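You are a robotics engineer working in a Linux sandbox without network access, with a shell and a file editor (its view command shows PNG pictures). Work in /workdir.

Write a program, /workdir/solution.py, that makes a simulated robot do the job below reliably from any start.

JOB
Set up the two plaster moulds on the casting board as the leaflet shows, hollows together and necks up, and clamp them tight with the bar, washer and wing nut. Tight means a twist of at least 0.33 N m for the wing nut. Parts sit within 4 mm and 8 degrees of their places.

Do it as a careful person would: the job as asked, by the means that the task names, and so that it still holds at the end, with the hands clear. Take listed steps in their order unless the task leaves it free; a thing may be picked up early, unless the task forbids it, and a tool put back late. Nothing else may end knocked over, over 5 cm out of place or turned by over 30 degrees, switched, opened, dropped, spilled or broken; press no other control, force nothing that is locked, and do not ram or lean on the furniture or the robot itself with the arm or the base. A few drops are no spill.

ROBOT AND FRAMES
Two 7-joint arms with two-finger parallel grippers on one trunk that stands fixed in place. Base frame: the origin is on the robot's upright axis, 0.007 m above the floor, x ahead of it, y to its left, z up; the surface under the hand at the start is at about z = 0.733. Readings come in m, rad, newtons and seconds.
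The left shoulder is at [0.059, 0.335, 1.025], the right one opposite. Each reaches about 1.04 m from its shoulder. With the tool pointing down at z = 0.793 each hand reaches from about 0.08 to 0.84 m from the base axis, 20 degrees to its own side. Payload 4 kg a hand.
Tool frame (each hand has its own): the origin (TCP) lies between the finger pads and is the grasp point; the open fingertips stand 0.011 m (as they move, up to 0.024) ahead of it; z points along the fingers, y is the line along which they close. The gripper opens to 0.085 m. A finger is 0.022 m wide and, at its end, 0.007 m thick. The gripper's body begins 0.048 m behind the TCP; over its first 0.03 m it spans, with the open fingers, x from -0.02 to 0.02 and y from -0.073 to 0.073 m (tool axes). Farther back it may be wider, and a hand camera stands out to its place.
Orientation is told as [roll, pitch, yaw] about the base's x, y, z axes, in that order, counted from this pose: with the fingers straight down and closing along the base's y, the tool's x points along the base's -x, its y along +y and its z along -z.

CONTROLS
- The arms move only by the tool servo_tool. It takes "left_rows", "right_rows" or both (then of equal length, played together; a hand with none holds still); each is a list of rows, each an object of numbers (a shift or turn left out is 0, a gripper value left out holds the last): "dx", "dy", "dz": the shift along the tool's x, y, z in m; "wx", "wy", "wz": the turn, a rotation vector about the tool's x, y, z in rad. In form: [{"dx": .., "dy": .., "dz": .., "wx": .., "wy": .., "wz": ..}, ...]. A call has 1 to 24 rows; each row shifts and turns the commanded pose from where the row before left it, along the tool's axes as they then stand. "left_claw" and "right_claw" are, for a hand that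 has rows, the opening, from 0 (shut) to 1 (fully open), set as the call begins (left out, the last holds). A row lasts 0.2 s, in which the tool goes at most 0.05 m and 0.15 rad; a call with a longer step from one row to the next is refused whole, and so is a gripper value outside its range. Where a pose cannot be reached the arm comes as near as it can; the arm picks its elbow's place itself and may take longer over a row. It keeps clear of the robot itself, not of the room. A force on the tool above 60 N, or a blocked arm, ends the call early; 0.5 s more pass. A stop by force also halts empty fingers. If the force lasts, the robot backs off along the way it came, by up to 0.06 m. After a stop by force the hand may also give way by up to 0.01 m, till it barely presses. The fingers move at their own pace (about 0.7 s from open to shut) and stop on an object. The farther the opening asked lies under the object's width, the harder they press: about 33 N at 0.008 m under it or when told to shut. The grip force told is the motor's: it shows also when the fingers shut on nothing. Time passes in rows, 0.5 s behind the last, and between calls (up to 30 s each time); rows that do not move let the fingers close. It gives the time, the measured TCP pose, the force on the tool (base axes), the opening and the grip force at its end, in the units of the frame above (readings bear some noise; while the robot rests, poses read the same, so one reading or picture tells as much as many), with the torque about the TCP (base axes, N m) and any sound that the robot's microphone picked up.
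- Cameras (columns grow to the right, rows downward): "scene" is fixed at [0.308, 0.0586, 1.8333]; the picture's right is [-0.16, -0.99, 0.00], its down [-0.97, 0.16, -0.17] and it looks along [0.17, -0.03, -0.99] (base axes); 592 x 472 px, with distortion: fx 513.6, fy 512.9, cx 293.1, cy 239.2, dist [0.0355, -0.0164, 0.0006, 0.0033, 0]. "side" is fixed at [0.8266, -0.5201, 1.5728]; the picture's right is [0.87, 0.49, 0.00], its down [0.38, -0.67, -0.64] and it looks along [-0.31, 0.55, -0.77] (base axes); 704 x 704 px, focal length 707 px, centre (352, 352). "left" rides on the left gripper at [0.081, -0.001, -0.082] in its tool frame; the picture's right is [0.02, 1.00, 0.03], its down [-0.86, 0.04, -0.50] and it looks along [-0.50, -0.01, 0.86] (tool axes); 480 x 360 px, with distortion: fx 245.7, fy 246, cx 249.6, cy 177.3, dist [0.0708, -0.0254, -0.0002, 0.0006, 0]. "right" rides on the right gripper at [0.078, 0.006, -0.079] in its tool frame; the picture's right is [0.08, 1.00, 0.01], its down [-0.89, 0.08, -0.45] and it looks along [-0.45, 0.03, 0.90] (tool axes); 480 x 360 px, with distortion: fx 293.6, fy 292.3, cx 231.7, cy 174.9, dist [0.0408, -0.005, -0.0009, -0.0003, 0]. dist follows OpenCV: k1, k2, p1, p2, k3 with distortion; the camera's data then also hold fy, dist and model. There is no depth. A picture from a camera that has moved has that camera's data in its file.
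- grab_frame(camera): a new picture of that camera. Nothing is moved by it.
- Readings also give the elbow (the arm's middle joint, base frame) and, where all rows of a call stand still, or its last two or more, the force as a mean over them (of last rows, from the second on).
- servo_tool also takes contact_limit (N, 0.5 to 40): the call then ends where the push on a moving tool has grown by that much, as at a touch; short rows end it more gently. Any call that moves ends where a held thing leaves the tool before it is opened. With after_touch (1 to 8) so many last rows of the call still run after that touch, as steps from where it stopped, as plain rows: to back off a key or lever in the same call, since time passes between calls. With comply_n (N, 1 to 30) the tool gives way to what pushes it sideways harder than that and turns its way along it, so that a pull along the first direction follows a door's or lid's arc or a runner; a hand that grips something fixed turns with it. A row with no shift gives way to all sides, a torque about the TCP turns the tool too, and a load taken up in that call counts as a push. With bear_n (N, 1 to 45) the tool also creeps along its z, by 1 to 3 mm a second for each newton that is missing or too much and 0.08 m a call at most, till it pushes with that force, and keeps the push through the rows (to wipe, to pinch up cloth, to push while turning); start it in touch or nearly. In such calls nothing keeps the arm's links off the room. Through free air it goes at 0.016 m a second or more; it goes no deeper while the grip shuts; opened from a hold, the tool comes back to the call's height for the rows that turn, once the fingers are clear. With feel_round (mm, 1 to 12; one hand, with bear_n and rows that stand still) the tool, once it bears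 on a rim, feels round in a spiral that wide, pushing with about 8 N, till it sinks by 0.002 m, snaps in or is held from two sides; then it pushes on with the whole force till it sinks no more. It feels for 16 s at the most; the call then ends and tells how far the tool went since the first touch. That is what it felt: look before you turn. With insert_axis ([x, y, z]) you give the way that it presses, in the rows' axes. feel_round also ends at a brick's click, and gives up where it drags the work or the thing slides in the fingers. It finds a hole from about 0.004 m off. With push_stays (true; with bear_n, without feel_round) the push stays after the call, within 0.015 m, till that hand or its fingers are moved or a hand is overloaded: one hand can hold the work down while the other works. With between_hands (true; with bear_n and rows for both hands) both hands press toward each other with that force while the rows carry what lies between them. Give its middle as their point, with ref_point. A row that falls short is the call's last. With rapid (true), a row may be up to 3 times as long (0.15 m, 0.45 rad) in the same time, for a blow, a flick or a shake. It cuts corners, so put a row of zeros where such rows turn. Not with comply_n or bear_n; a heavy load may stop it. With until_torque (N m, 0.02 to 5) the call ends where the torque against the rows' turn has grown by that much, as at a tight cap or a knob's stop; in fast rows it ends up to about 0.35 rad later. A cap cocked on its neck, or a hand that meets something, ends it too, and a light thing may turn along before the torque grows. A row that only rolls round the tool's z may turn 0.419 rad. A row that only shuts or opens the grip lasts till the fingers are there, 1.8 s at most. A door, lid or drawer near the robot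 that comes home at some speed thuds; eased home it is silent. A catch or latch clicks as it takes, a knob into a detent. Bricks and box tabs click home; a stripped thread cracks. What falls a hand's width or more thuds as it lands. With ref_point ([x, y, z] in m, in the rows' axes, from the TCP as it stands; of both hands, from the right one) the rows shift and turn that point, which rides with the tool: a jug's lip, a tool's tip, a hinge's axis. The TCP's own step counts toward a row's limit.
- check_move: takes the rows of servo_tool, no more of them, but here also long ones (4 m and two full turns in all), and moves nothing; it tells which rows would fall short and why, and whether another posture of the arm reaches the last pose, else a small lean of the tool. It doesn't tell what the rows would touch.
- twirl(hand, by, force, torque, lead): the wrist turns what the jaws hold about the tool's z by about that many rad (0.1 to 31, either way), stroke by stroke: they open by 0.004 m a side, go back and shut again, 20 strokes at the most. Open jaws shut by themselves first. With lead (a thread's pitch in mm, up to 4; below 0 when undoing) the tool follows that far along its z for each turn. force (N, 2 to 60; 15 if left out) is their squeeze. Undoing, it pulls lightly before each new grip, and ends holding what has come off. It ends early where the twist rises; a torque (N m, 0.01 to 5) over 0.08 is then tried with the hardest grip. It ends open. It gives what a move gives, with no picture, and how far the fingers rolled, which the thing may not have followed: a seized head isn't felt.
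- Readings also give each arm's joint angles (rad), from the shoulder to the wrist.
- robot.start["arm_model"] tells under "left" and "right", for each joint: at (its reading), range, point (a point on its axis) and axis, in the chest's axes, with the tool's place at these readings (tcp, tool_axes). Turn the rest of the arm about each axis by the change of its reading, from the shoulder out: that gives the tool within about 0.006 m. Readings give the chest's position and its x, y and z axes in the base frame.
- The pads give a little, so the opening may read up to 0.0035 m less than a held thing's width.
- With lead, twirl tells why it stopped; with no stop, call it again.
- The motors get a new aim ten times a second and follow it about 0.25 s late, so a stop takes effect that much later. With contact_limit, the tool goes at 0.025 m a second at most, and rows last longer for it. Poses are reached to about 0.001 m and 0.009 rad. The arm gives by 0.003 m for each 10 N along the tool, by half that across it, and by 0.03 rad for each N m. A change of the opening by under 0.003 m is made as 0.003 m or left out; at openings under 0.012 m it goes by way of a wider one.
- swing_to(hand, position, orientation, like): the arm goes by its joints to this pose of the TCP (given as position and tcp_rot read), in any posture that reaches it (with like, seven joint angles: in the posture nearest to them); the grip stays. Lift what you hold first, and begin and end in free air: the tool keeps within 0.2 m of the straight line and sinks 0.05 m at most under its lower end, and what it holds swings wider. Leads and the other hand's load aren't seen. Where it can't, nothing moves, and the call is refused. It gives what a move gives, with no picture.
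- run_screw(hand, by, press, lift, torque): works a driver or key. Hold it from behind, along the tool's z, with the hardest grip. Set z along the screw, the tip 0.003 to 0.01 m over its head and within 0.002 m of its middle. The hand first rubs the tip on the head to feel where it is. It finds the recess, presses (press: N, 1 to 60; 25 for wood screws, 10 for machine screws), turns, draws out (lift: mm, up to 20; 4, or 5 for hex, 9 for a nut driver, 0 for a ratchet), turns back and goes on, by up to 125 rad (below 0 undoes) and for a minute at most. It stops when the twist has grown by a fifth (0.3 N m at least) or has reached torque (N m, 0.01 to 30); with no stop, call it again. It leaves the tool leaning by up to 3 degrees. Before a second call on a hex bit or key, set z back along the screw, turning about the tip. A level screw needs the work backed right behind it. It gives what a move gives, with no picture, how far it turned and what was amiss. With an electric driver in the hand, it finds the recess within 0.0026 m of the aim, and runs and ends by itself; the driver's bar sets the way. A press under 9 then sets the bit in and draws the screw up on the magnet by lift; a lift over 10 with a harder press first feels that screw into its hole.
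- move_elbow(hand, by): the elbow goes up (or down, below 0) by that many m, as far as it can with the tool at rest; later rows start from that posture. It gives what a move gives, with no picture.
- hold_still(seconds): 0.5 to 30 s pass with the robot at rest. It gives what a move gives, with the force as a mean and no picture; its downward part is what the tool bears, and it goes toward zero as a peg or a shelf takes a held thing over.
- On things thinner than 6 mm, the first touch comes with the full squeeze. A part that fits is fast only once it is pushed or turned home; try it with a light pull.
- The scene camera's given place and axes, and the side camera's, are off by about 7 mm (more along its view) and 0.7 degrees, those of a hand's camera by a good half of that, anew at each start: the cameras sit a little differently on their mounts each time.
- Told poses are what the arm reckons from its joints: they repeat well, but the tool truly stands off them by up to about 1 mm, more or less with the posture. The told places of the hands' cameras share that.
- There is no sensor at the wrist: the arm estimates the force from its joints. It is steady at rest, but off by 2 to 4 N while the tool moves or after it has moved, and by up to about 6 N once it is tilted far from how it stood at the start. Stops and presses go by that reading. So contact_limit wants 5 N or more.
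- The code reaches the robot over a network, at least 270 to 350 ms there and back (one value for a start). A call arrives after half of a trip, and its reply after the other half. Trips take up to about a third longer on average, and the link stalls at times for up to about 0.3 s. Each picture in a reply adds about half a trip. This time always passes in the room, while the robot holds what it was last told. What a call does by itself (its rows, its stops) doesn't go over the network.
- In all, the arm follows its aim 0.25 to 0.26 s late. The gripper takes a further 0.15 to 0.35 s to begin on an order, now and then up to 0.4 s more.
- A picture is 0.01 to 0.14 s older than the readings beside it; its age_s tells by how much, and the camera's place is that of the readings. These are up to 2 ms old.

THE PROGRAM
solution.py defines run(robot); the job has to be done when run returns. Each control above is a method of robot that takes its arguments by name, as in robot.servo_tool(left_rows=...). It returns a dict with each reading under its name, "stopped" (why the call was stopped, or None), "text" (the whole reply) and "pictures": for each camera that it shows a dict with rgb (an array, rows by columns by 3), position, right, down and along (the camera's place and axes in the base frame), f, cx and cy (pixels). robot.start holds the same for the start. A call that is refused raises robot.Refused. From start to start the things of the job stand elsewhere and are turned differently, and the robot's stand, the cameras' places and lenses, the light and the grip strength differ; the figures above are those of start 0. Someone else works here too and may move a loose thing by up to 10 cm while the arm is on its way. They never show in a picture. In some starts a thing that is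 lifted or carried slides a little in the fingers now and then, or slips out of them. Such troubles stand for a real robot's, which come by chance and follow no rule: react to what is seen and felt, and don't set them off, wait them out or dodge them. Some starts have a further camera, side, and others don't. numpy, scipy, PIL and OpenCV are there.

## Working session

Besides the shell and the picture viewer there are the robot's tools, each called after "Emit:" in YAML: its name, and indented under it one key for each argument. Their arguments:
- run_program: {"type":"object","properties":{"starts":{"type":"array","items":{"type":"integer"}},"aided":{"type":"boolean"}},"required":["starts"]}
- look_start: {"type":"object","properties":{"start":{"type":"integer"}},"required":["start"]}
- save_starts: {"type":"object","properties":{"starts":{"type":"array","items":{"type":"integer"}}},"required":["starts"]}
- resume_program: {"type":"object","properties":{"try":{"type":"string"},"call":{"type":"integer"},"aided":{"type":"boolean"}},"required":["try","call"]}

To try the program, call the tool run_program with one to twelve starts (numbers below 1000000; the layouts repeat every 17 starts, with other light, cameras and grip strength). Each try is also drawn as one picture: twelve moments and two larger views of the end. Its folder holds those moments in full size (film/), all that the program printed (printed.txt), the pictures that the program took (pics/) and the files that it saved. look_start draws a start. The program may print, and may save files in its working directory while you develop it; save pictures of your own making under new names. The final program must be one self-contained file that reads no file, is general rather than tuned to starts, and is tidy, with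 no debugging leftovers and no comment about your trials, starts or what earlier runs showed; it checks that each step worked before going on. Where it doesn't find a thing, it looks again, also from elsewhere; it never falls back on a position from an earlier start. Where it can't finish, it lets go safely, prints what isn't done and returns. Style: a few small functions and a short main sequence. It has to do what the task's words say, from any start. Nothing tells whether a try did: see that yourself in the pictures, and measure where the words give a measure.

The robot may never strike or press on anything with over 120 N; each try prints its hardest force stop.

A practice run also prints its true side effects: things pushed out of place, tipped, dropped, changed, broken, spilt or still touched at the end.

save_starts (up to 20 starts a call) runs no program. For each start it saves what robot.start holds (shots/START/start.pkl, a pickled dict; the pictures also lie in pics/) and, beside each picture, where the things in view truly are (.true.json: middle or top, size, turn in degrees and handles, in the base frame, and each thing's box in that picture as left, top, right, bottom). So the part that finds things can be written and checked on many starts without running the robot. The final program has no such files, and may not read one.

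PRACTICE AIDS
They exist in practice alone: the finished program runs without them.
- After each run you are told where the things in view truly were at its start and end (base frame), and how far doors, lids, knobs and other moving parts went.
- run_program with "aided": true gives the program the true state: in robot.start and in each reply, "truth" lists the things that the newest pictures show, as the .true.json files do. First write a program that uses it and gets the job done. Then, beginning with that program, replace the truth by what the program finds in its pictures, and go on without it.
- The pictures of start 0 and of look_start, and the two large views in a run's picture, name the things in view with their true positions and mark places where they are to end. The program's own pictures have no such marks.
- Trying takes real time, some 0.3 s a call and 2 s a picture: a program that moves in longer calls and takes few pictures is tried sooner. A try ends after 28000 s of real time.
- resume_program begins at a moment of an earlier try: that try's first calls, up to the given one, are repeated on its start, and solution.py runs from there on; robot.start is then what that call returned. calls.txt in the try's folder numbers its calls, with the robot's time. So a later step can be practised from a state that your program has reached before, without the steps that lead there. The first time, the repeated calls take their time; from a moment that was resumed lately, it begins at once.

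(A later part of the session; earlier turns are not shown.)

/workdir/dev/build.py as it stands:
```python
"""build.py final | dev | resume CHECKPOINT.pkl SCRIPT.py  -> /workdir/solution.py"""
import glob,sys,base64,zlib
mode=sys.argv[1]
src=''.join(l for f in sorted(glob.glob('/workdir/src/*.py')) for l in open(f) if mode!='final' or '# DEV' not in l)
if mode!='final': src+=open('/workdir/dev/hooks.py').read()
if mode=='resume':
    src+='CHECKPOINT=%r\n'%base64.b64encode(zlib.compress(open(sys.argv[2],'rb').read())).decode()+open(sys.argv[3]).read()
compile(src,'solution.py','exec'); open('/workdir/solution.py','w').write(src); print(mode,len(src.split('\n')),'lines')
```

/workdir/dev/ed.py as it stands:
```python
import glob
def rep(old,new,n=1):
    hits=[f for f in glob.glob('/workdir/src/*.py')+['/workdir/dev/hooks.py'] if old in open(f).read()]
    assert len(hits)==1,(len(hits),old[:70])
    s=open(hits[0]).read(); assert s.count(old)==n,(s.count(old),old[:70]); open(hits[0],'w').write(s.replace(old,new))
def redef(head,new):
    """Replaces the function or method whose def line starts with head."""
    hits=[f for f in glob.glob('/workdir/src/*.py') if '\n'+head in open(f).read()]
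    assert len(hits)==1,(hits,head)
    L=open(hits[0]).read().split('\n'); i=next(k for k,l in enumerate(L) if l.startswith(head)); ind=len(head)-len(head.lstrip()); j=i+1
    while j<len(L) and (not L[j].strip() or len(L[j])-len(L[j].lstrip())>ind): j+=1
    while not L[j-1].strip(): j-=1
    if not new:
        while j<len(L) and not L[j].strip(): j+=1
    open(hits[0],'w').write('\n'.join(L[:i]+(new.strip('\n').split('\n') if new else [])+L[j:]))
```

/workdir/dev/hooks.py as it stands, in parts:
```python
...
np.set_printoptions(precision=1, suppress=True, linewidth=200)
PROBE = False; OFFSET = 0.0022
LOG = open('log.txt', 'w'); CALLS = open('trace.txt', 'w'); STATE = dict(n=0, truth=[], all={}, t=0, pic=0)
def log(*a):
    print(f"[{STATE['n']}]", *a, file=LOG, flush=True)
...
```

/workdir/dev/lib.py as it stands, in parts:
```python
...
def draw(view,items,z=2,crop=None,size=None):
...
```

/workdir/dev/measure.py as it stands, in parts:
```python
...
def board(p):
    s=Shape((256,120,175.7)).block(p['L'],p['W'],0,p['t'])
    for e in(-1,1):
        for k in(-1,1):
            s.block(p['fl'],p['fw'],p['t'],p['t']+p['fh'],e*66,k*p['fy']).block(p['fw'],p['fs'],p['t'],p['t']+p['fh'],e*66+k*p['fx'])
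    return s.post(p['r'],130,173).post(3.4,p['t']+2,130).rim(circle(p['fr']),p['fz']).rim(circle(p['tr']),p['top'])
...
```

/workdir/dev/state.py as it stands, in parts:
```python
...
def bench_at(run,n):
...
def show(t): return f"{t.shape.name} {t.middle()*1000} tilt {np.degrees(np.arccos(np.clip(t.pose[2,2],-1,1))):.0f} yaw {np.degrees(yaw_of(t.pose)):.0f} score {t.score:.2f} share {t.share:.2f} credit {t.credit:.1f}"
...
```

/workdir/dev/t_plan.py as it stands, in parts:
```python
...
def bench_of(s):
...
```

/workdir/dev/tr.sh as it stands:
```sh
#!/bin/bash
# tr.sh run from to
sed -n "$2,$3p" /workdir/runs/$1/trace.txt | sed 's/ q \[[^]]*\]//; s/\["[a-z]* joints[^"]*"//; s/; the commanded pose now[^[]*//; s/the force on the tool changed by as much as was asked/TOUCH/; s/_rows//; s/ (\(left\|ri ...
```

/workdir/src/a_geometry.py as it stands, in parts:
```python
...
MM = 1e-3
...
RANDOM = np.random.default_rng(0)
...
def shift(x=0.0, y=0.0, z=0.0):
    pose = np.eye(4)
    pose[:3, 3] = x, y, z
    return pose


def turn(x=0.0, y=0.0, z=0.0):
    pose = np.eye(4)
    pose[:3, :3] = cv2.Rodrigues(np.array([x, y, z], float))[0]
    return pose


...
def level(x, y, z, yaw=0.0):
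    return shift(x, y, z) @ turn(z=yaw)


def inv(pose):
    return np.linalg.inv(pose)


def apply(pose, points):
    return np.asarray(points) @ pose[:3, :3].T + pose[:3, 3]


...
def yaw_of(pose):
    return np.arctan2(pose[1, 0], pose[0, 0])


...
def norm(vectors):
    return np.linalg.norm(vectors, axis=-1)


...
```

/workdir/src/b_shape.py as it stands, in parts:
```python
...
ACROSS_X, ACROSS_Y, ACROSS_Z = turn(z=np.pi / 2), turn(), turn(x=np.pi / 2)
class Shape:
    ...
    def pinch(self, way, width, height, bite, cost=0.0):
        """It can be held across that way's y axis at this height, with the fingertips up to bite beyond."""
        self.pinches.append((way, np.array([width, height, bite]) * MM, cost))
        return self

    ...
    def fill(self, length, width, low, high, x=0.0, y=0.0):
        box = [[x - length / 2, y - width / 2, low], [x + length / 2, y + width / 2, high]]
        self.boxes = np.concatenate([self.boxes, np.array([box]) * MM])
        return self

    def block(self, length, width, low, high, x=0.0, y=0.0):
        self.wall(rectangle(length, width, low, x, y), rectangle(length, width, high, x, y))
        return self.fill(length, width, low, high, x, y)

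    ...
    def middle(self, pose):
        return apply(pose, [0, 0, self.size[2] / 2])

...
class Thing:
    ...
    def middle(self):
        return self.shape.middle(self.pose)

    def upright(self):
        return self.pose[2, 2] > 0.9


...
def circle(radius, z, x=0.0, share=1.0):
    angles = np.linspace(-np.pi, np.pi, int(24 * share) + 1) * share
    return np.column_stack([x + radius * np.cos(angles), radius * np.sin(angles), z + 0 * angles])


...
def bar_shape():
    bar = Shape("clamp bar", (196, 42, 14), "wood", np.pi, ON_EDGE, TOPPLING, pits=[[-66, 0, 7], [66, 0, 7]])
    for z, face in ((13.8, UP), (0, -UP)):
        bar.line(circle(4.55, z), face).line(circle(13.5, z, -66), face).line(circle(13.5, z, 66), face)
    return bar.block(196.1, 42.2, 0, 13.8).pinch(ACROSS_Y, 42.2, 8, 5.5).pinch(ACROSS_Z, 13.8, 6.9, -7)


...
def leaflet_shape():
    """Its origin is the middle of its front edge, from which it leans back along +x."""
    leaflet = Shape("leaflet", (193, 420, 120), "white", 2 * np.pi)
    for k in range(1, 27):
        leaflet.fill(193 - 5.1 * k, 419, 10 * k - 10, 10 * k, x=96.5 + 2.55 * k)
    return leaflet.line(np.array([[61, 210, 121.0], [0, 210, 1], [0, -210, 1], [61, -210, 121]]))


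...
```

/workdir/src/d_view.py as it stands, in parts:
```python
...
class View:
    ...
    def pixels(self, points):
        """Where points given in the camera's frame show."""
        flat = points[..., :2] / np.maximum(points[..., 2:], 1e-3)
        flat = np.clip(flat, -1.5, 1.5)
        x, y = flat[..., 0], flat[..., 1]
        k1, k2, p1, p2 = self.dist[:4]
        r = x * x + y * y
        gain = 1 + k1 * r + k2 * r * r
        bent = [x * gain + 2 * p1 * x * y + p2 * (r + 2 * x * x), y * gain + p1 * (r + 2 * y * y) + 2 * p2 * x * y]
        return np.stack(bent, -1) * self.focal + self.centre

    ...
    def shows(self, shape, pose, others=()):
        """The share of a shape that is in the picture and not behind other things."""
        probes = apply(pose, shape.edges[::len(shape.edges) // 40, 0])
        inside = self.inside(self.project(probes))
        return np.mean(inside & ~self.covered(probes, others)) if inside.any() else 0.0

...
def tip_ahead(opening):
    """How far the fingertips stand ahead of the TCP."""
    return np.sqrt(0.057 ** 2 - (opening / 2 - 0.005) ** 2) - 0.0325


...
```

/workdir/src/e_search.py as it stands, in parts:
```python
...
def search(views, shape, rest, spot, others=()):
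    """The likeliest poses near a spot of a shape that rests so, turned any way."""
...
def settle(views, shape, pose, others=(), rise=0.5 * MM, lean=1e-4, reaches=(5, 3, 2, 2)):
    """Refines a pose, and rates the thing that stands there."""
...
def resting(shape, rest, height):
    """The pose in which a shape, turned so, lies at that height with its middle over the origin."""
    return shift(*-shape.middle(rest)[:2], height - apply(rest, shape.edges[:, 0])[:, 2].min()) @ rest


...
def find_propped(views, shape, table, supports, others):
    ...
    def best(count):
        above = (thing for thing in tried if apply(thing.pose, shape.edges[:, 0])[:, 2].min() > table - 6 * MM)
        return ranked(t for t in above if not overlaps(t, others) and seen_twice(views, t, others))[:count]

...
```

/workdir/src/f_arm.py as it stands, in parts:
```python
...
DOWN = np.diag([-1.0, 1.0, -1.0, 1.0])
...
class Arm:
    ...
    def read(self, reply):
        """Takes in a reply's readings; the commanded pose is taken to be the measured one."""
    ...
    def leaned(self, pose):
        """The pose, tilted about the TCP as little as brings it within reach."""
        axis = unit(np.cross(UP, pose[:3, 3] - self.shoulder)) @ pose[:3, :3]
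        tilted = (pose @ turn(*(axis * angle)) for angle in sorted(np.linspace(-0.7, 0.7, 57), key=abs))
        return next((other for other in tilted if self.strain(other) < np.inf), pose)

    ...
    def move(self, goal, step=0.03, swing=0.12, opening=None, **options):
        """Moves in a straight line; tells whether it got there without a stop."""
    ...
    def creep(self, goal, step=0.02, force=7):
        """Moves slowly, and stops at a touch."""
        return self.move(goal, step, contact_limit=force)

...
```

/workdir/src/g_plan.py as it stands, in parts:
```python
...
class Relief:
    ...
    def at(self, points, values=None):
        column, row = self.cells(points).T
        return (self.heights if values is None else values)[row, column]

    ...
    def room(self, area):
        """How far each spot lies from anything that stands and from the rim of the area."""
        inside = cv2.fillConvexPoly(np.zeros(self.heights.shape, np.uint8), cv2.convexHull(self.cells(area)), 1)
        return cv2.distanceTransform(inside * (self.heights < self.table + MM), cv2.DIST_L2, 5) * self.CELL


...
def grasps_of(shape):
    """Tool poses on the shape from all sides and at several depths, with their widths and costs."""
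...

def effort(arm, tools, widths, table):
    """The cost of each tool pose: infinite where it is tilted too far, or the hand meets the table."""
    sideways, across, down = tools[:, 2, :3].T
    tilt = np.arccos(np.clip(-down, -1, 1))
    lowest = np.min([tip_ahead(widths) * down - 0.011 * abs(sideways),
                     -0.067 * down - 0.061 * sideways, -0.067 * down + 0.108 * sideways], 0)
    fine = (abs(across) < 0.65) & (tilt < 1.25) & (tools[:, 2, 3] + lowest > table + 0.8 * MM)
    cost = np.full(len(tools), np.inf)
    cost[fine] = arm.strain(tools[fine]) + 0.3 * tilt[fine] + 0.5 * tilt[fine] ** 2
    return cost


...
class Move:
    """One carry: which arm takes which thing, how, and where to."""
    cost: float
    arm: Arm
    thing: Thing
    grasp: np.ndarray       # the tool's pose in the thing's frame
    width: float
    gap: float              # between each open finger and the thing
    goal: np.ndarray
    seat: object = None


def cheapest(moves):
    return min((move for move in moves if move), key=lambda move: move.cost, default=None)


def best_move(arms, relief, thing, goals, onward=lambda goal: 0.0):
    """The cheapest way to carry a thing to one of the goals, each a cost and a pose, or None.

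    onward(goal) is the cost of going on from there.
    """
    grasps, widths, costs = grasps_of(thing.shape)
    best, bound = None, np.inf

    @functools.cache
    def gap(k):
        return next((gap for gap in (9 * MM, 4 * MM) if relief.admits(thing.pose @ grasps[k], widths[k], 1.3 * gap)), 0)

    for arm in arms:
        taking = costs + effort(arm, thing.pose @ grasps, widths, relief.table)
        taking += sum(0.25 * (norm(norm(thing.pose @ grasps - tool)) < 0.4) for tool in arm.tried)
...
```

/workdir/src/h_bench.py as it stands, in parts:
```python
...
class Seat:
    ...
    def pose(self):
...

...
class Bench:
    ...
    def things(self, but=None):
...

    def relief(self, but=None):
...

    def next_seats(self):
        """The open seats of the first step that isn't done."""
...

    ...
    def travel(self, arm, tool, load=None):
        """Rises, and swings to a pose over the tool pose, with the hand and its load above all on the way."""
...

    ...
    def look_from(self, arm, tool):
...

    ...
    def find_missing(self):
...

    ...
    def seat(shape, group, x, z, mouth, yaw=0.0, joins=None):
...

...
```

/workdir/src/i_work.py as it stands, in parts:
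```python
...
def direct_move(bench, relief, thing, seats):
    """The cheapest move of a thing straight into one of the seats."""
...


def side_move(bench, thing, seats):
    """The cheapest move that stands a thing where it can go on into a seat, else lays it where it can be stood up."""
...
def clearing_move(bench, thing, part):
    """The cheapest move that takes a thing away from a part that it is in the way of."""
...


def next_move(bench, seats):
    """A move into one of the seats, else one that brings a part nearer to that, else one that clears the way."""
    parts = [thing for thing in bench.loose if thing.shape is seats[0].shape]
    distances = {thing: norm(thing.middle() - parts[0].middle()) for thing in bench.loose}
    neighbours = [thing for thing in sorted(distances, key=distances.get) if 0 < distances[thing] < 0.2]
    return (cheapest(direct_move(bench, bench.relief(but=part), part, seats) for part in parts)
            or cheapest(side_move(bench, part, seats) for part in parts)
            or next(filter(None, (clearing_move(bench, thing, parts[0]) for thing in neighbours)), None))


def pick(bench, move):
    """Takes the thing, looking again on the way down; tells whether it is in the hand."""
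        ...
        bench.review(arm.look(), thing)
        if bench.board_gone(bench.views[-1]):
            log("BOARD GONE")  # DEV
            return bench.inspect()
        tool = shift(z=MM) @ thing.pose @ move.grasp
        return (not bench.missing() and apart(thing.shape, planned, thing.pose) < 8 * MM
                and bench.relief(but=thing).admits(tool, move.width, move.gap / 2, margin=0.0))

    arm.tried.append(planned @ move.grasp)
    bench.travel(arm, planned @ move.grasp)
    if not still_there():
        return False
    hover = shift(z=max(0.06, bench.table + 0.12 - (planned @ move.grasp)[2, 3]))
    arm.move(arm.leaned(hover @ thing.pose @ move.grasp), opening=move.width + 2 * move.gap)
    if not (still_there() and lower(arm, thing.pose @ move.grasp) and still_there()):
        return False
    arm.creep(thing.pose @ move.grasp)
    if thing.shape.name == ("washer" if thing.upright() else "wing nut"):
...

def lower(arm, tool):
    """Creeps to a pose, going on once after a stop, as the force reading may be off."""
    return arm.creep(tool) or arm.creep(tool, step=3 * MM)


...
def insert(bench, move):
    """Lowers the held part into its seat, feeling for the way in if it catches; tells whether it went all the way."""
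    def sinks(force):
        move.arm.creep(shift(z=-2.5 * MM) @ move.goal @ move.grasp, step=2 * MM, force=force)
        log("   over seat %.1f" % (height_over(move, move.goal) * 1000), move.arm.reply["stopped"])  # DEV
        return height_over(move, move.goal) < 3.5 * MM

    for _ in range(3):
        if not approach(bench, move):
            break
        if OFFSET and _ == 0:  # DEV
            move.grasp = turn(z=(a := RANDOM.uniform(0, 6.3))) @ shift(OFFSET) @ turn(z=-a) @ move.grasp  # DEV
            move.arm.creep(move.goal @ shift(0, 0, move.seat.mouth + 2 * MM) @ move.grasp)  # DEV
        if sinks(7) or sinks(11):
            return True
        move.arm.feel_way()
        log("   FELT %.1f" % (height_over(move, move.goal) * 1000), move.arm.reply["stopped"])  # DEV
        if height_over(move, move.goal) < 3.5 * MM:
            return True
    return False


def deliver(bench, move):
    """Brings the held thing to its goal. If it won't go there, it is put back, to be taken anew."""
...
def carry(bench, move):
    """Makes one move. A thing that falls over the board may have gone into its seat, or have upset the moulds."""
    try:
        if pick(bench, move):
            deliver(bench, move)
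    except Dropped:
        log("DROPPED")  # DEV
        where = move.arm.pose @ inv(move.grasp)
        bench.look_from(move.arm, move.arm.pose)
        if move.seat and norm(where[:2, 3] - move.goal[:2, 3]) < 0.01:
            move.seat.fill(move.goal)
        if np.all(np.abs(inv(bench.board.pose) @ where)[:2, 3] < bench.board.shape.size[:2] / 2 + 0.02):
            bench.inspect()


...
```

View /workdir/runs/029_start155/film.png

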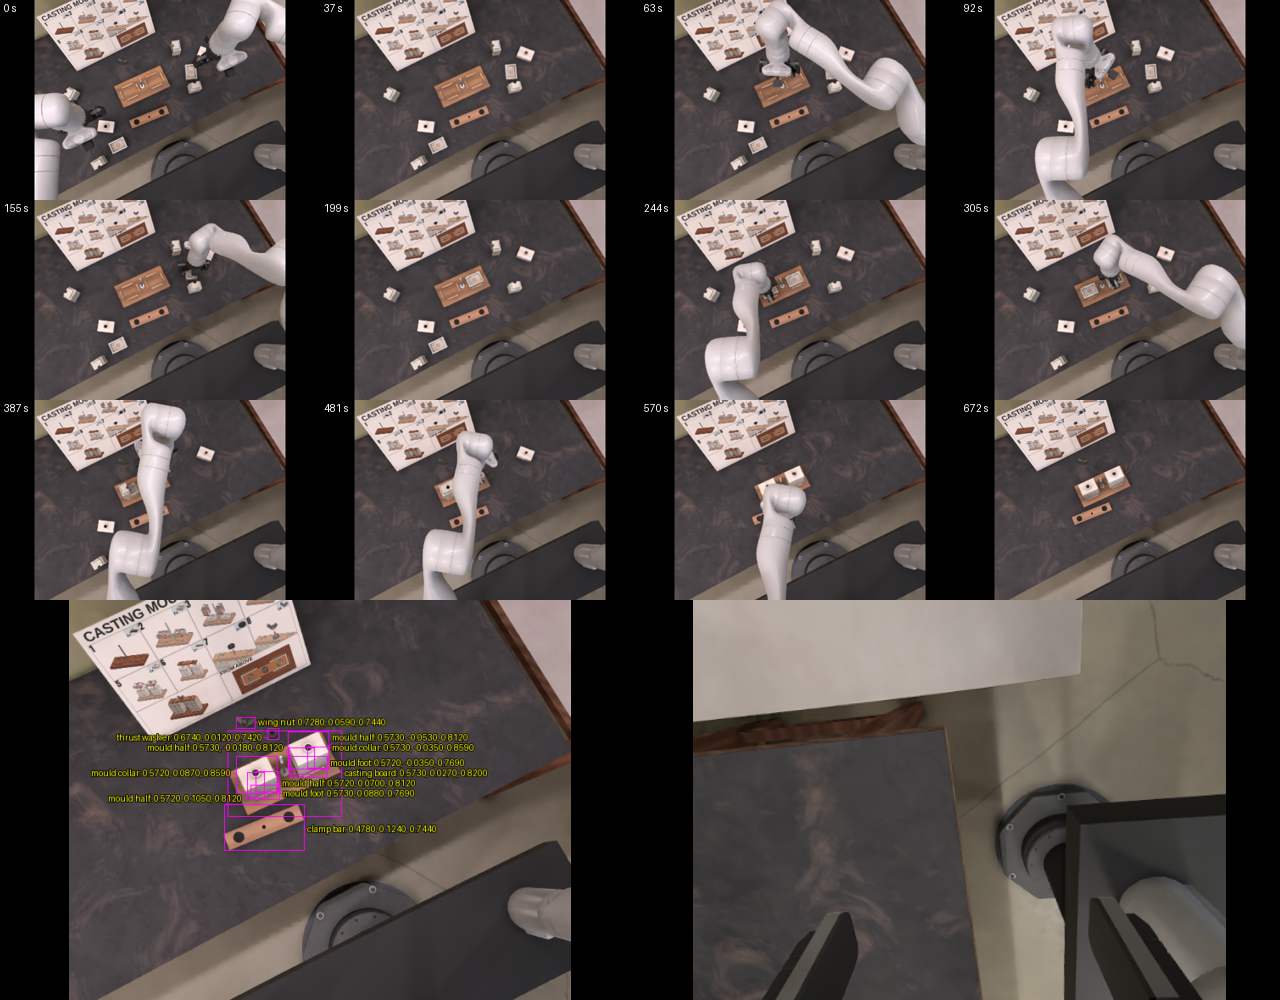

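```bash
cd /workdir && export OMP_NUM_THREADS=1 OPENBLAS_NUM_THREADS=1 && bash dev/tr.sh 029_start155 221 228 330; python3 - <<'E'
exec(open('dev/ed.py').read())
rep('''        if OFFSET and _ == 0:  # DEV
            move.grasp = turn(z=(a := RANDOM.uniform(0, 6.3))) @ shift(OFFSET) @ turn(z=-a) @ move.grasp  # DEV
            move.arm.creep(move.goal @ shift(0, 0, move.seat.mouth + 2 * MM) @ move.grasp)  # DEV
''','')
rep('; OFFSET = 0.0022','')
E
cat > dev/t_moved.py <<'E'
from t_plan import *
def clearance(b,t):
    r=b.relief(but=t); room=r.room(np.array([[.2,-.7,0],[.2,.7,0],[.95,.7,0],[.95,-.7,0]]))
    return r.at(apply(t.pose,t.shape.edges[:,0]),room).min()
rng=np.random.default_rng(1); C=collections.defaultdict(collections.Counter); N=int(sys.argv[1])
for s in map(int,sys.argv[2:]):
    b=bench_of(s)
    while seats:=b.next_seats():
        t=[t for t in b.loose if t.shape is seats[0].shape][0]; P=t.pose; name=t.shape.name.split()[-1]
        for _ in range(N*(3 if name in('bar','washer','nut') else 1)):
            for _ in range(60):
                a=rng.uniform(0,6.3); t.pose=shift(*rng.uniform(.04,.1)*np.array([np.cos(a),np.sin(a)]))@P
                c=clearance(b,t)
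                if .005<c<.04: break
            else: continue
            m=next_move(b,seats); k='none' if not m else 'seat' if m.seat else 'side' if m.thing.shape is t.shape else 'clear'
            C[name][k]+=1
            if not m: print(s,name,'clear %.0f'%(c*1000),'in board frame',apply(inv(b.board.pose),t.middle())*1000,'yaw %.0f'%np.degrees(yaw_of(inv(b.board.pose)@t.pose)),'leaflet frame',apply(inv(b.leaflet.pose),t.middle())[:2]*1000,flush=True)
        t.pose=P; b.loose.remove(t); seats[0].fill(seats[0].pose())
for k,v in C.items(): print(k,dict(v))
E
(timeout 550 python3 dev/t_moved.py 2 0 1 2 3 4 5 6 7 8 > /tmp/a.txt 2>&1) & timeout 550 python3 dev/t_moved.py 2 9 10 11 12 13 14 15 16; wait; cat /tmp/a.txt
```

```text
221 servo {left: (4, [0.3, -0.3, 96.3, -0.0, 2.0, -3.2]), left_claw: 0.67} -> t550 [429.6  58.9 857.1] F [-0.7, -2.9, 1.3] T [0.39, -0.4, 0.21] o 0.0581 g 0.0  ]
222 look {camera: left}
223 servo {left: (5, [-0.1, 0.0, 94.9, 1.0, 1.0, -1.8]), contact_limit: 7} -> t555 [430.4  58.5 770.2] F [-1.8, 0.1, 1.1] T [0.21, -0.47, 0.09] o 0.0584 g 0.2 stopped in row 5: TOUCH
224 servo {left: (3, [-0.5, 1.1, 7.7, -2.0, 0.0, 7.6]), contact_limit: 7} -> t557 [430.   58.6 769.9] F [-2.2, 0.2, 1.5] T [0.2, -0.67, 0.17] o 0.0584 g 0.8 stopped in row 3: TOUCH
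225 servo {left: (3, [0.1, -0.3, -30.0, -0.0, -0.0, -0.0])} -> t558 [429.2  58.8 799.8] F [-3.4, 0.2, 1.3] T [0.01, -0.58, 0.03] o 0.0584 g 0.0  ]
226 servo {left: (6, [0.6, -1.5, -154.7, 5.0, -2.5, 1.0])} -> t560 [430.9  57.8 954.3] F [-0.6, -1.5, 0.0] T [0.17, -0.29, 0.09] o 0.0584 g 0.0  ]
227 swing {hand: left} -> t570 [430.1  59.1 954.4] F [-1.8, -1.0, 1.1] T [0.14, -0.45, -0.04] o 0.0584 g 0.1  []
228 look {camera: left}
9 nut clear 13 in board frame [-82.62 100.01   7.01] yaw 155 leaflet frame [-108.28   19.12]
14 nut clear 13 in board frame [-325.66 -129.44    7.38] yaw -23 leaflet frame [ -12.46 -237.02]
14 nut clear 36 in board frame [-347.7  -121.36    7.38] yaw -23 leaflet frame [ -15.78 -260.25]
15 bar clear 8 in board frame [-281.02  130.1     6.92] yaw 172 leaflet frame [-449.44 -202.46]
foot {'seat': 30}
half {'seat': 60}
collar {'seat': 24}
bar {'seat': 47, 'none': 1}
washer {'seat': 43}
nut {'side': 39, 'none': 3}
Traceback (most recent call last):
  File "/workdir/dev/t_moved.py", line 18, in <module>
    if not m: print(s,name,'clear %.0f'%(c*1000),'in board frame',apply(inv(b.board.pose),t.middle())*1000,'yaw %.0f'%np.degrees(yaw_of(inv(b.board.pose)@t.pose)),'leaflet frame',apply(inv(b.leaflet.pose),t.middle())[:2]*1000,flush=True)
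                                                                                                                                                                                             ^^^^^^^^^^^^^^
AttributeError: 'NoneType' object has no attribute 'pose'
```

```bash
cd /workdir && python3 dev/digest.py 029 40 | grep -v -E "over seat|FELT|seated" | cut -c1-170
```

```text
Traceback (most recent call last):
  File "/workdir/dev/digest.py", line 11, in <module>
    elif 'held' in l: picked=True; x=f(r'\[([-\d. ]+)\]$'); show=f(r'share ([\d.]+)')[0]<.42 or max(np.abs(x[:3]))>2.5 or abs(x[4])>60
                                     ~^^^^^^^^^^^^^^^^^^^^
  File "/workdir/dev/digest.py", line 5, in <lambda>
    f=lambda p:[float(x) for x in re.search(p,l).group(1).split()]
                                  ^^^^^^^^^^^^^^^^^^^^
AttributeError: 'NoneType' object has no attribute 'group'
```

```bash
cd /workdir && export OMP_NUM_THREADS=1 OPENBLAS_NUM_THREADS=1 && sed -i "s/elif 'held' in l:/elif '  held ' in l:/" dev/digest.py && python3 dev/digest.py 029 60 | grep -v -E "over seat|FELT|seated" | cut -c1-170; python3 - <<'E'
import re,glob
# clearance that the person leaves
for d in sorted(glob.glob('/workdir/runs/02[5789]*/log.txt')):
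    for l in open(d):
        m=re.search(r'review.*moved ([\d.]+)',l)
        if m and float(m.group(1))>25: print(d[14:27],l[:110].strip())
E
```

```text
029_start154 moves 13 [421] END cpu 85 strokes 11 [0.05, 0.03, 0.74] sounds [] short 0
  [94]    track 0.85 err [-1.2 -2.2 -0.6] yaw 0.2 tilt 0.0/0
  [97]    track 0.85 err [-1.1 -2.  -0.6] yaw 0.5 tilt 0.0/0
  [138]    track 0.64 err [-0.7 -3.6 -0.6] yaw 0.4 tilt 0.0/0
  [141]    track 0.63 err [-0.7 -3.8 -0.6] yaw 0.6 tilt 0.0/0
  [206]    track 0.68 err [ 0.4 -2.1 -0.6] yaw -0.2 tilt 0.0/0
  [209]    track 0.65 err [ 0.4 -2.  -0.5] yaw -0.3 tilt 0.0/0
  [299] REFUSED swing_to it found no way there; nothing moved
029_start155 moves 10 [269] END cpu 91 strokes 0 [] sounds [] short 0
  [140]    track 0.53 err [-0.2 -3.5 -0.7] yaw -0.5 tilt 0.0/0
  [143]    track 0.51 err [ 0.1 -3.4 -0.7] yaw -0.3 tilt 0.0/0
  not picked: [216] MOVE clamp bar left seat cost 0.00 from [429.1  59.  762.4] to [572.2  25.9 891.4] tilts [0. 0.] w 40 gap 9 cpu 63
  [228]    review clamp bar 0.71 (0.10 0.20) moved 74.7 err [-0.5 -7.8  0.2] yaw 0.4 tilt 0.0/0
  [247]   found clamp bar [477.8 123.8 744.3] 0.94/0.69 err [-0.2 -0.2  0.3] yaw 0.4 tilt 0.0/0
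  [247]   found washer [673.3  11.7 741.9] 0.53/0.59 err [-0.7 -0.3 -0.1] yaw 0.0 tilt 0.0/0
  [265]   found clamp bar [477.8 123.7 744.4] 0.94/0.72 err [-0.2 -0.3  0.4] yaw 0.4 tilt 0.0/0
  [265]   found washer [673.4  11.6 742. ] 0.55/0.61 err [-0.6 -0.4  0. ] yaw 0.0 tilt 0.0/0
029_start156 moves 19 [596] END cpu 189 strokes 13 [0.02, 0.57, 0.83] sounds [('196', "heard: thud', 'stopped in row 3 (left hand): "), ('407', "heard: thud', 'stopped in
  [70]    held mould foot share 0.83 [-0.5 -0.2  3.4  0.7 35.4  0.9]
  [92] DROPPED
  [114]   found mould half [640.2 253.4 755.4] 0.79/0.80 err [-0.8  0.4  0.4] yaw -3.4 tilt 90.0/90
  not picked: [79] MOVE mould half left seat cost 0.00 from [611.4 284.3 809.5] to [ 527.5 -124.9  845.3] tilts [0. 0.] w 53 gap 9 cpu 41
  [150]    held mould half share 0.84 [-0.6  0.2  2.9  0.6  7.4 -0.3]
  [181] MOVE mould half left SIDE cost 1.39 from [656.4 235.1 765.4] to [519.8 206.2 803.2] tilts [-20.  70.] w 53 gap 9 cpu 80
  [196] DROPPED
  [218]   found mould half [684.2 152.4 755.6] 0.73/0.70 err [-0.8  0.4  0.6] yaw 33.8 tilt 90.0/90
  [218] MOVE mould half left SIDE cost 0.11 from [699.  152.2 765.7] to [499.4 195.7 766.1] tilts [5. 5.] w 53 gap 9 cpu 105
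  [236]   found mould half [513.7 197.4 755.3] 0.88/0.77 err [-0.3  0.4  0.3] yaw -18.3 tilt 90.0/90
  [236] MOVE mould half right SIDE cost 1.15 from [485.9 192.5 762.9] to [507.9 193.6 807.1] tilts [ 45. -45.] w 53 gap 9 cpu 110
  [250] REFUSED swing_to it found no way there; nothing moved
  [258]   found mould half [514.3 199.1 778. ] 0.85/0.88 err [ 0.3  0.1 -0. ] yaw 0.1 tilt 0.0/0
  [317]    held mould collar share 0.74 [-0.3 -0.3  5.  -1.  -2.3 -1.9]
  [407] DROPPED
  [428]   found wing nut [575.3  94.8 749. ] 0.73/0.68 err [ 20.3 -89.2   0. ] yaw 2.8 tilt 180.0/0
  not picked: [394] MOVE wing nut left seat cost 0.00 from [555.4 184.2 768.1] to [528.2 -79.5 930.2] tilts [-0.  0.] w 44 gap 9 cpu 132
029_start157 moves 13 [428] END cpu 82 strokes 12 [0.04, 0.02, 0.69] sounds [] short 0
  [139]    track 0.58 err [ 0.3 -2.2 -0.5] yaw -0.2 tilt 0.0/0
  [142]    track 0.54 err [ 0.3 -2.1 -0.5] yaw -0.1 tilt 0.0/0
  [281]    held wing nut share 0.51 [-2.2  0.   2.6  0.2 -6.  -0.5]
029_start158 moves 15 [535] END cpu 134 strokes 15 [0.05, 0.06, 0.69] sounds [] short 0
  [46]    held mould foot share 0.81 [   2.7    0.3   10.6   -0.2 -100.4    0.3]
  [93]    held mould half share 0.82 [-0.1  0.1  3.2 -1.1 12.7  1.6]
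  [119]    held mould half share 0.92 [  0.1   0.3   4.2  -1.5 -12.5   0.9]
  [135] DROPPED
  [158]   found mould half [619.2  61.6 753.6] 0.80/0.85 err [-0.8  0.6 -1.4] yaw -119.2 tilt 90.0/90
  not picked: [125] MOVE mould half left seat cost 0.00 from [602.4  73.9 807.8] to [403.8 177.4 841.5] tilts [0. 0.] w 51 gap 9 cpu 55
  [170]    track 0.65 err [-2.6 -0.3 -0.9] yaw -0.5 tilt 0.0/0
  [173]    track 0.62 err [-2.1 -0.3 -0.9] yaw -0.5 tilt 0.0/0
  [179] MOVE mould half left SIDE cost 0.09 from [635.1  73.6 765. ] to [594.3  21.9 765.6] tilts [ 0. -0.] w 51 gap 9 cpu 79
  [198]   found mould half [596.    1.1 754.1] 0.89/0.91 err [ 0.   1.1 -0.9] yaw 11.5 tilt 90.0/90
  [198] MOVE mould half left SIDE cost 1.11 from [593.7  28.3 762.8] to [590.3  -4.6 803.6] tilts [ 40. -50.] w 51 gap 9 cpu 85
  [238]   found mould half [594.6   1.9 776.6] 0.79/0.68 err [-0.4 -0.1 -0.4] yaw 0.3 tilt 0.0/0
  [254]    held mould half share 0.71 [  0.7   0.    5.1  -0.2 -17.9  -0.3]
029_start159 moves 14 [452] END cpu 118 strokes 13 [0.02, 0.09, 0.78] sounds [] short 0
  [84] BOARD GONE
  not picked: [78] MOVE mould half left seat cost 0.00 from [594.4 162.  810.9] to [550.7 -24.7 847.3] tilts [ 0. -0.] w 52 gap 9 cpu 72
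  [152] BOARD GONE
  not picked: [146] MOVE mould half left seat cost 0.00 from [593.9 162.7 811.8] to [553.5 -63.6 847.3] tilts [0. 0.] w 52 gap 9 cpu 85
  [204]    track 0.59 err [ 0.9 -3.7  0.6] yaw -0.5 tilt 0.0/0
  [207]    track 0.60 err [ 0.9 -3.7  0.6] yaw -0.6 tilt 0.0/0
  [249]    track 0.61 err [ 0.4 -2.   0.6] yaw -0.6 tilt 0.0/0
  [252]    track 0.61 err [ 0.4 -2.1  0.6] yaw -0.7 tilt 0.0/0
  [318] REFUSED swing_to it found no way there; nothing moved
027_start137/ [249]    review clamp bar 0.96 (0.00 0.08) moved 54.2 err [ 0.  -0.5 -0.3] yaw -0.2 tilt 0.0/0
027_start141/ [325]    review clamp bar 0.95 (0.00 0.14) moved 69.0 err [-0.7  0.4  0. ] yaw -0.5 tilt 0.0/0
029_start155/ [228]    review clamp bar 0.71 (0.10 0.20) moved 74.7 err [-0.5 -7.8  0.2] yaw 0.4 tilt 0.0/0
```

```bash
cd /workdir && export OMP_NUM_THREADS=1 OPENBLAS_NUM_THREADS=1 && cat > /tmp/v.py <<'E'
exec(open('/workdir/dev/state.py').read())
ims=[]
for n in (84,152):
    b,V=bench_at('/workdir/runs/029_start159',n); v=V[n]; o=b.things(but=b.board)
    t=settle([v],b.board.shape,b.board.pose,o); print(v.shows(b.board.shape,b.board.pose,o),show(t),b.board.middle())
    ims.append(draw(v,[(b.board.shape,b.board.pose,o)],z=3)[::2,::2] if 0 else cv2.resize(draw(v,[(b.board.shape,b.board.pose,o)],z=3),None,fx=.6,fy=.6,interpolation=cv2.INTER_AREA))
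cv2.imwrite('/tmp/m.png',np.hstack(ims))
E
python3 /tmp/v.py
```

```text
0.4878048780487805 casting board [ 554.76 -107.43  824.57] tilt 0 yaw 93 score 0.01 share 0.15 credit 0.2 [ 0.56 -0.11  0.82]
0.4878048780487805 casting board [ 555.47 -107.24  824.64] tilt 0 yaw 93 score 0.01 share 0.14 credit 0.1 [ 0.56 -0.11  0.82]
```

View /tmp/m.png

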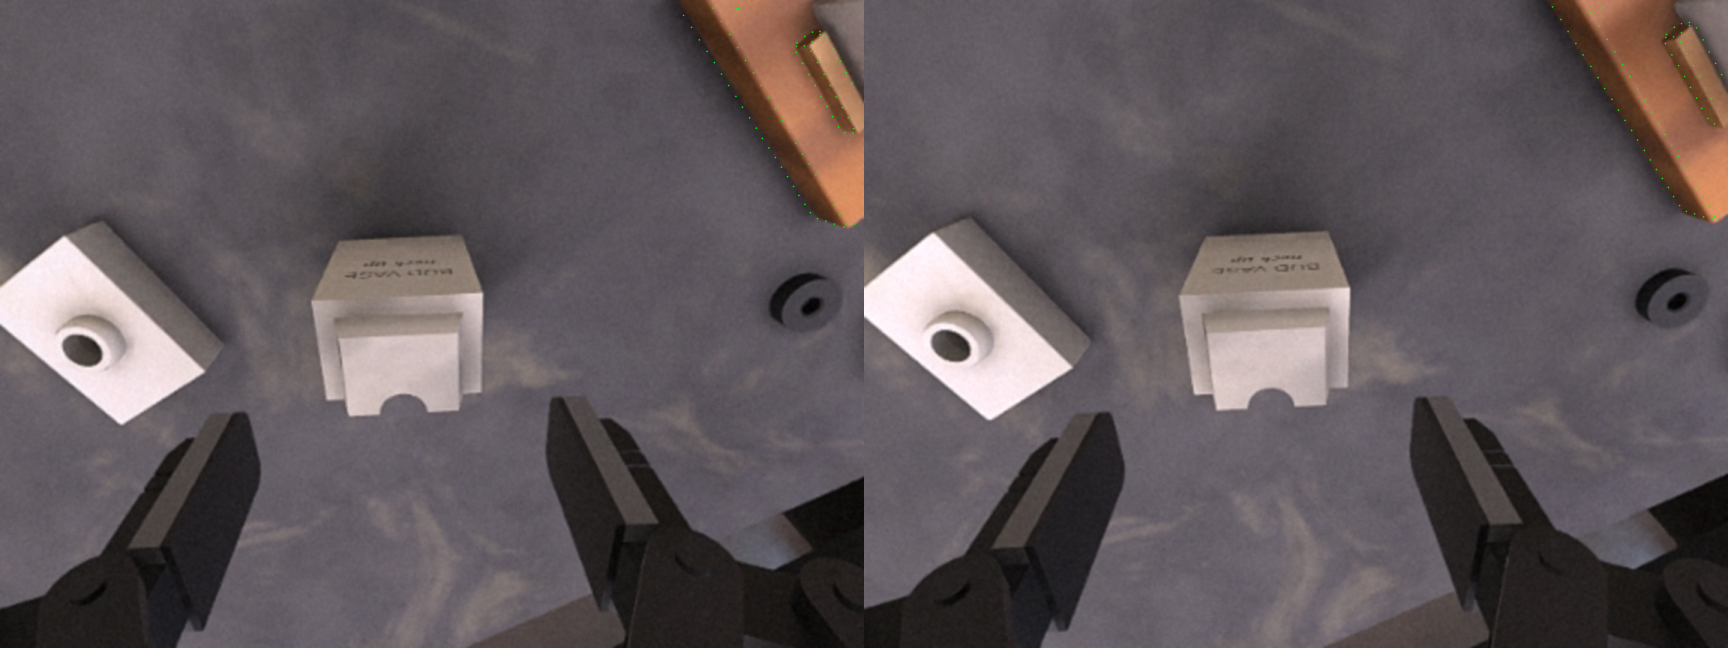

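```bash
cd /workdir && export OMP_NUM_THREADS=1 OPENBLAS_NUM_THREADS=1 && python3 - <<'E'
import glob,json,numpy as np
R=[]
for d in glob.glob('runs/02[5789]*'):
    for n in('left','right'):
        p=json.load(open(sorted(glob.glob(d+f'/pics/*_{n}.json'))[-1])); k1,k2=p['dist'][:2]
        rr=np.linspace(0,2.2,2000); g=rr*(1+k1*rr**2+k2*rr**4); c=np.hypot(max(p['cx'],480-p['cx']),max(p['cy'],360-p['cy']))/p['f']
        R.append((p['f'],k1,k2,rr[np.argmax(g>c)]**2,1+4.5*k1+20.25*k2,rr[np.argmax(g)]**2,p['dist'][4]))
R=np.array(R); np.set_printoptions(precision=3,suppress=True); print(R.min(0),R.max(0)); print(R[np.argsort(R[:,4])[:6]])
E
python3 - <<'E'
exec(open('/workdir/dev/ed.py').read())
rep('''        flat = points[..., :2] / np.maximum(points[..., 2:], 1e-3)
        flat = np.clip(flat, -1.5, 1.5)
''','''        flat = np.clip(points[..., :2] / np.maximum(points[..., 2:], 1e-3), -2, 2)
''')
rep('''        r = x * x + y * y
''','''        r = np.minimum(x * x + y * y, 2.5)      # far outside the picture the lens model would fold back
''')
E
```

```text
[243.7    -0.005  -0.039   0.894   0.459   2.729   0.   ] [320.7     0.073   0.017   1.46    1.408   4.84    0.   ]
[[260.2     0.056  -0.039   1.374   0.459   2.729   0.   ]
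 [301.7     0.045  -0.036   1.018   0.482   2.78    0.   ]
 [292.5     0.04   -0.034   1.07    0.495   2.813   0.   ]
 [271.5     0.029  -0.029   1.335   0.539   2.933   0.   ]
 [271.5     0.029  -0.029   1.335   0.539   2.933   0.   ]
 [257.3     0.061  -0.034   1.325   0.591   3.035   0.   ]]
```

```bash
cd /workdir && export OMP_NUM_THREADS=1 OPENBLAS_NUM_THREADS=1 && python3 - <<'E'
exec(open('/workdir/dev/ed.py').read())
rep('y * y, 2.5)      # far','y * y, 2.0)      # far')
rep('''    return bar.block(196.1, 42.2, 0, 13.8).pinch(ACROSS_Y, 42.2, 8, 5.5).pinch(ACROSS_Z, 13.8, 6.9, -7)
''','''    for x in (0, -40, 40, -80, 80):
        for way, width, height, bite in ((ACROSS_Y, 42.2, 8, 5.5), (ACROSS_Z, 13.8, 6.9, -7)):
            bar.pinch(shift(x * MM) @ way, width, height, bite, cost=abs(x) / 20)
    return bar.block(196.1, 42.2, 0, 13.8)
''')
E
cat > dev/t_moved.py <<'E'
from t_plan import *
def clearance(b,t):
    r=b.relief(but=t); room=r.room(np.array([[.2,-.7,0],[.2,.7,0],[.95,.7,0],[.95,-.7,0]]))
    return r.at(apply(t.pose,t.shape.edges[:,0]),room).min()
def cases(mode,N,starts,only=None):
  for s in starts:
    rng=np.random.default_rng(s); b=bench_of(s)
    b.leaflet=b.leaflet or Thing(leaflet_shape(),level(max(t.middle()[0] for t in b.things())+.06,b.board.pose[1,3],b.table))
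    while seats:=b.next_seats():
        t=[t for t in b.loose if t.shape is seats[0].shape][0]; P=t.pose; name=t.shape.name.split()[-1]
        for _ in range(N*(3 if name in('bar','washer','nut') else 1)*(len(seats)==1)):
            for _ in range(100):
                a=rng.uniform(0,6.3); t.pose=shift(*rng.uniform(.04,.1)*np.array([np.cos(a),np.sin(a)]))@P
                if mode=='drop': t.pose=level(*(b.board.pose[:2,3]+rng.uniform(-.2,.2,2)),0,a)@resting(t.shape,t.shape.rests[rng.integers(len(t.shape.rests))],b.table)
                c=clearance(b,t)
                if (.005<c<.04 if mode=='move' else 0<c<.03): break
            else: continue
            if not only or name in only: yield s,b,seats,t,name,c
        t.pose=P; b.loose.remove(t); seats[0].fill(seats[0].pose())
if __name__=='__main__':
  C=collections.defaultdict(collections.Counter)
  for s,b,seats,t,name,c in cases(sys.argv[1],int(sys.argv[2]),range(17),sys.argv[3:]):
    m=next_move(b,seats); k='none' if not m else 'seat' if m.seat else 'side' if m.thing.shape is t.shape else 'clear'
    C[name][k]+=1
    if not m: print(s,name,'clear %.0f'%(c*1000),'at',t.middle()[:2],'up %.2f'%t.pose[2,2],'board frame',apply(inv(b.board.pose),t.middle())[:2].round(3)*1000,'yaw %.0f'%np.degrees(yaw_of(inv(b.board.pose)@t.pose)),'leaflet frame',apply(inv(b.leaflet.pose),t.middle())[:2].round(3)*1000,flush=True)
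  for k,v in C.items(): print(k,dict(v))
E
(python3 dev/t_moved.py drop 2 > /tmp/drop.txt 2>&1 &) ; timeout 570 python3 dev/t_moved.py move 2 bar washer nut; cat /tmp/drop.txt
```

```text
1 nut clear 10 at [0.78 0.03] up -0.42 board frame [ 48. 228.] yaw -117 leaflet frame [-24. -64.]
1 nut clear 10 at [ 0.78 -0.03] up -0.42 board frame [108. 232.] yaw -117 leaflet frame [ -24. -124.]
2 bar clear 14 at [0.47 0.07] up 1.00 board frame [-39. -97.] yaw -4 leaflet frame [-307.   13.]
5 nut clear 12 at [0.53 0.1 ] up -0.42 board frame [-40.  91.] yaw -6 leaflet frame [-163.  -49.]
6 nut clear 7 at [ 0.47 -0.02] up -0.42 board frame [-87. -80.] yaw -96 leaflet frame [-312.   82.]
9 nut clear 6 at [0.58 0.14] up -0.42 board frame [-156.   22.] yaw 155 leaflet frame [-138.  122.]
9 nut clear 6 at [0.56 0.15] up -0.42 board frame [-155.   -1.] yaw 155 leaflet frame [-157.  133.]
12 nut clear 6 at [ 0.6  -0.09] up -0.42 board frame [161.  25.] yaw -82 leaflet frame [-210.  -82.]
12 nut clear 16 at [ 0.62 -0.1 ] up -0.42 board frame [170.  38.] yaw -82 leaflet frame [-198.  -93.]
bar {'seat': 86, 'side': 15, 'none': 1}
washer {'seat': 92}
nut {'side': 70, 'none': 8}
0 nut clear 9 at [ 0.7  -0.01] up -0.42 board frame [ -1. -88.] yaw 23 leaflet frame [-69.  77.]
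0 nut clear 2 at [0.6  0.15] up -0.42 board frame [69. 83.] yaw 178 leaflet frame [-172.  231.]
```

```bash
cd /workdir && export OMP_NUM_THREADS=1 OPENBLAS_NUM_THREADS=1 && cat /tmp/drop.txt; pkill -f t_moved; python3 - <<'E'
exec(open('/workdir/dev/ed.py').read())
rep('''def best_move(arms, relief, thing, goals, onward=lambda goal: 0.0):''','''def best_move(arms, relief, thing, goals, onward=lambda goal: 0.0, holds=None):''')
rep('''    grasps, widths, costs = grasps_of(thing.shape)
''','''    grasps, widths, costs = holds or grasps_of(thing.shape)
''')
rep('''def effort(arm,''','''def presses_on(thing):
    """Like grasps_of, but with the shut fingertips set on the thing's top."""
    top = inv(thing.pose) @ shift(*thing.middle()[:2], thing.outline()[:, 2].max())
    tools = [top @ turn(z=yaw) @ turn(y=pitch) @ DOWN @ shift(z=-tip_ahead(0))
             for yaw in np.arange(24) * np.pi / 12 for pitch in np.linspace(-0.6, 0.6, 7)]
    return np.array(tools), np.zeros(len(tools)), np.zeros(len(tools))


def effort(arm,''')
rep('''    def upright(self):''','''    def outline(self):
        return apply(self.pose, self.shape.edges[:, 0])

    def upright(self):''')
rep('''if apply(thing.pose, shape.edges[:, 0])[:, 2].min() > table''','''if thing.outline()[:, 2].min() > table''')
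rep('''    width: float
''','''    width: float            # 0 where the thing is dragged
''')
redef('def next_move(','''
def dragging_move(bench, thing):
    """The cheapest move that slides a thing away from what stands round it."""
    relief, outline = bench.relief(but=thing), thing.outline()
    crowding = np.exp(-relief.room(np.concatenate([bench.area, outline])) / 0.03)
    goals = [(np.mean([20 * relief.at(outline + t * way, crowding) for t in (0.25, 0.5, 1)]), shift(*way) @ thing.pose)
             for way in circle(0.04, 0)]
    return best_move(bench.arms, relief, thing, sorted(goals, key=lambda goal: goal[0])[:8], holds=presses_on(thing))


def next_move(bench, seats):
    """A move into one of the seats, else one that brings a part nearer to that, else one that makes room."""
    parts = [thing for thing in bench.loose if thing.shape is seats[0].shape]
    distances = {thing: norm(thing.middle() - parts[0].middle()) for thing in bench.loose}
    neighbours = [thing for thing in sorted(distances, key=distances.get) if 0 < distances[thing] < 0.2]
    if DRAG and parts[0].shape.name in DRAG:  # DEV
        DRAG.remove(parts[0].shape.name)  # DEV
        return dragging_move(bench, parts[0])  # DEV
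    return (cheapest(direct_move(bench, bench.relief(but=part), part, seats) for part in parts)
            or cheapest(side_move(bench, part, seats) for part in parts)
            or next(filter(None, (clearing_move(bench, thing, parts[0]) for thing in neighbours)), None)
            or dragging_move(bench, parts[0]))
''')
rep('''def lower(arm, tool):''','''def drag(bench, move):
    """Presses the shut fingertips on the thing, slides it to its goal, and looks where it has come to."""
    arm, tool = move.arm, move.thing.pose @ move.grasp
    bench.travel(arm, tool)
    arm.move(arm.leaned(shift(z=0.08) @ tool), opening=0.0)
    if lower(arm, shift(z=0.01) @ tool):
        arm.creep(shift(z=-0.015) @ tool, step=2 * MM)
        arm.move(move.goal @ inv(move.thing.pose) @ arm.pose, step=2 * MM, bear_n=9)
    bench.loose.remove(move.thing)
    bench.views = []
    bench.look_from(arm, arm.pose)
    bench.find_missing()


def lower(arm, tool):''')
rep('''    arm.tried.append(planned @ move.grasp)
''','')
rep('''    try:
        if pick(bench, move):
            deliver(bench, move)
''','''    move.arm.tried.append(move.thing.pose @ move.grasp)
    try:
        if not move.width:
            drag(bench, move)
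        elif pick(bench, move):
            deliver(bench, move)
''')
rep('PROBE = False','PROBE = False; DRAG = ["mould foot", "mould collar", "clamp bar", "washer", "wing nut", "wing nut"]')
E
python3 dev/build.py dev
sed -i "s/k='none' if not m else/k='none' if not m else 'drag' if not m.width else/" dev/t_moved.py
sed -i "s/^  C=collections.defaultdict(collections.Counter)/  C=collections.defaultdict(collections.Counter); T=time.time()/; s/^    C\[name\]\[k\]+=1/    C[name][k]+=1; time.time()-T>40 and print('slow',s,name,t.pose[2].round(2),k,round(time.time()-T),flush=True); T=time.time()/" dev/t_moved.py
(nohup python3 dev/t_moved.py drop 1 > /tmp/drop.txt 2>&1 &) ; timeout 500 python3 dev/t_moved.py move 2 bar nut; cat /tmp/drop.txt
```

```text
0 nut clear 9 at [ 0.7  -0.01] up -0.42 board frame [ -1. -88.] yaw 23 leaflet frame [-69.  77.]
0 nut clear 2 at [0.6  0.15] up -0.42 board frame [69. 83.] yaw 178 leaflet frame [-172.  231.]
dev 1735 lines
bar {'seat': 86, 'side': 15, 'drag': 1}
nut {'side': 70, 'drag': 8}
```

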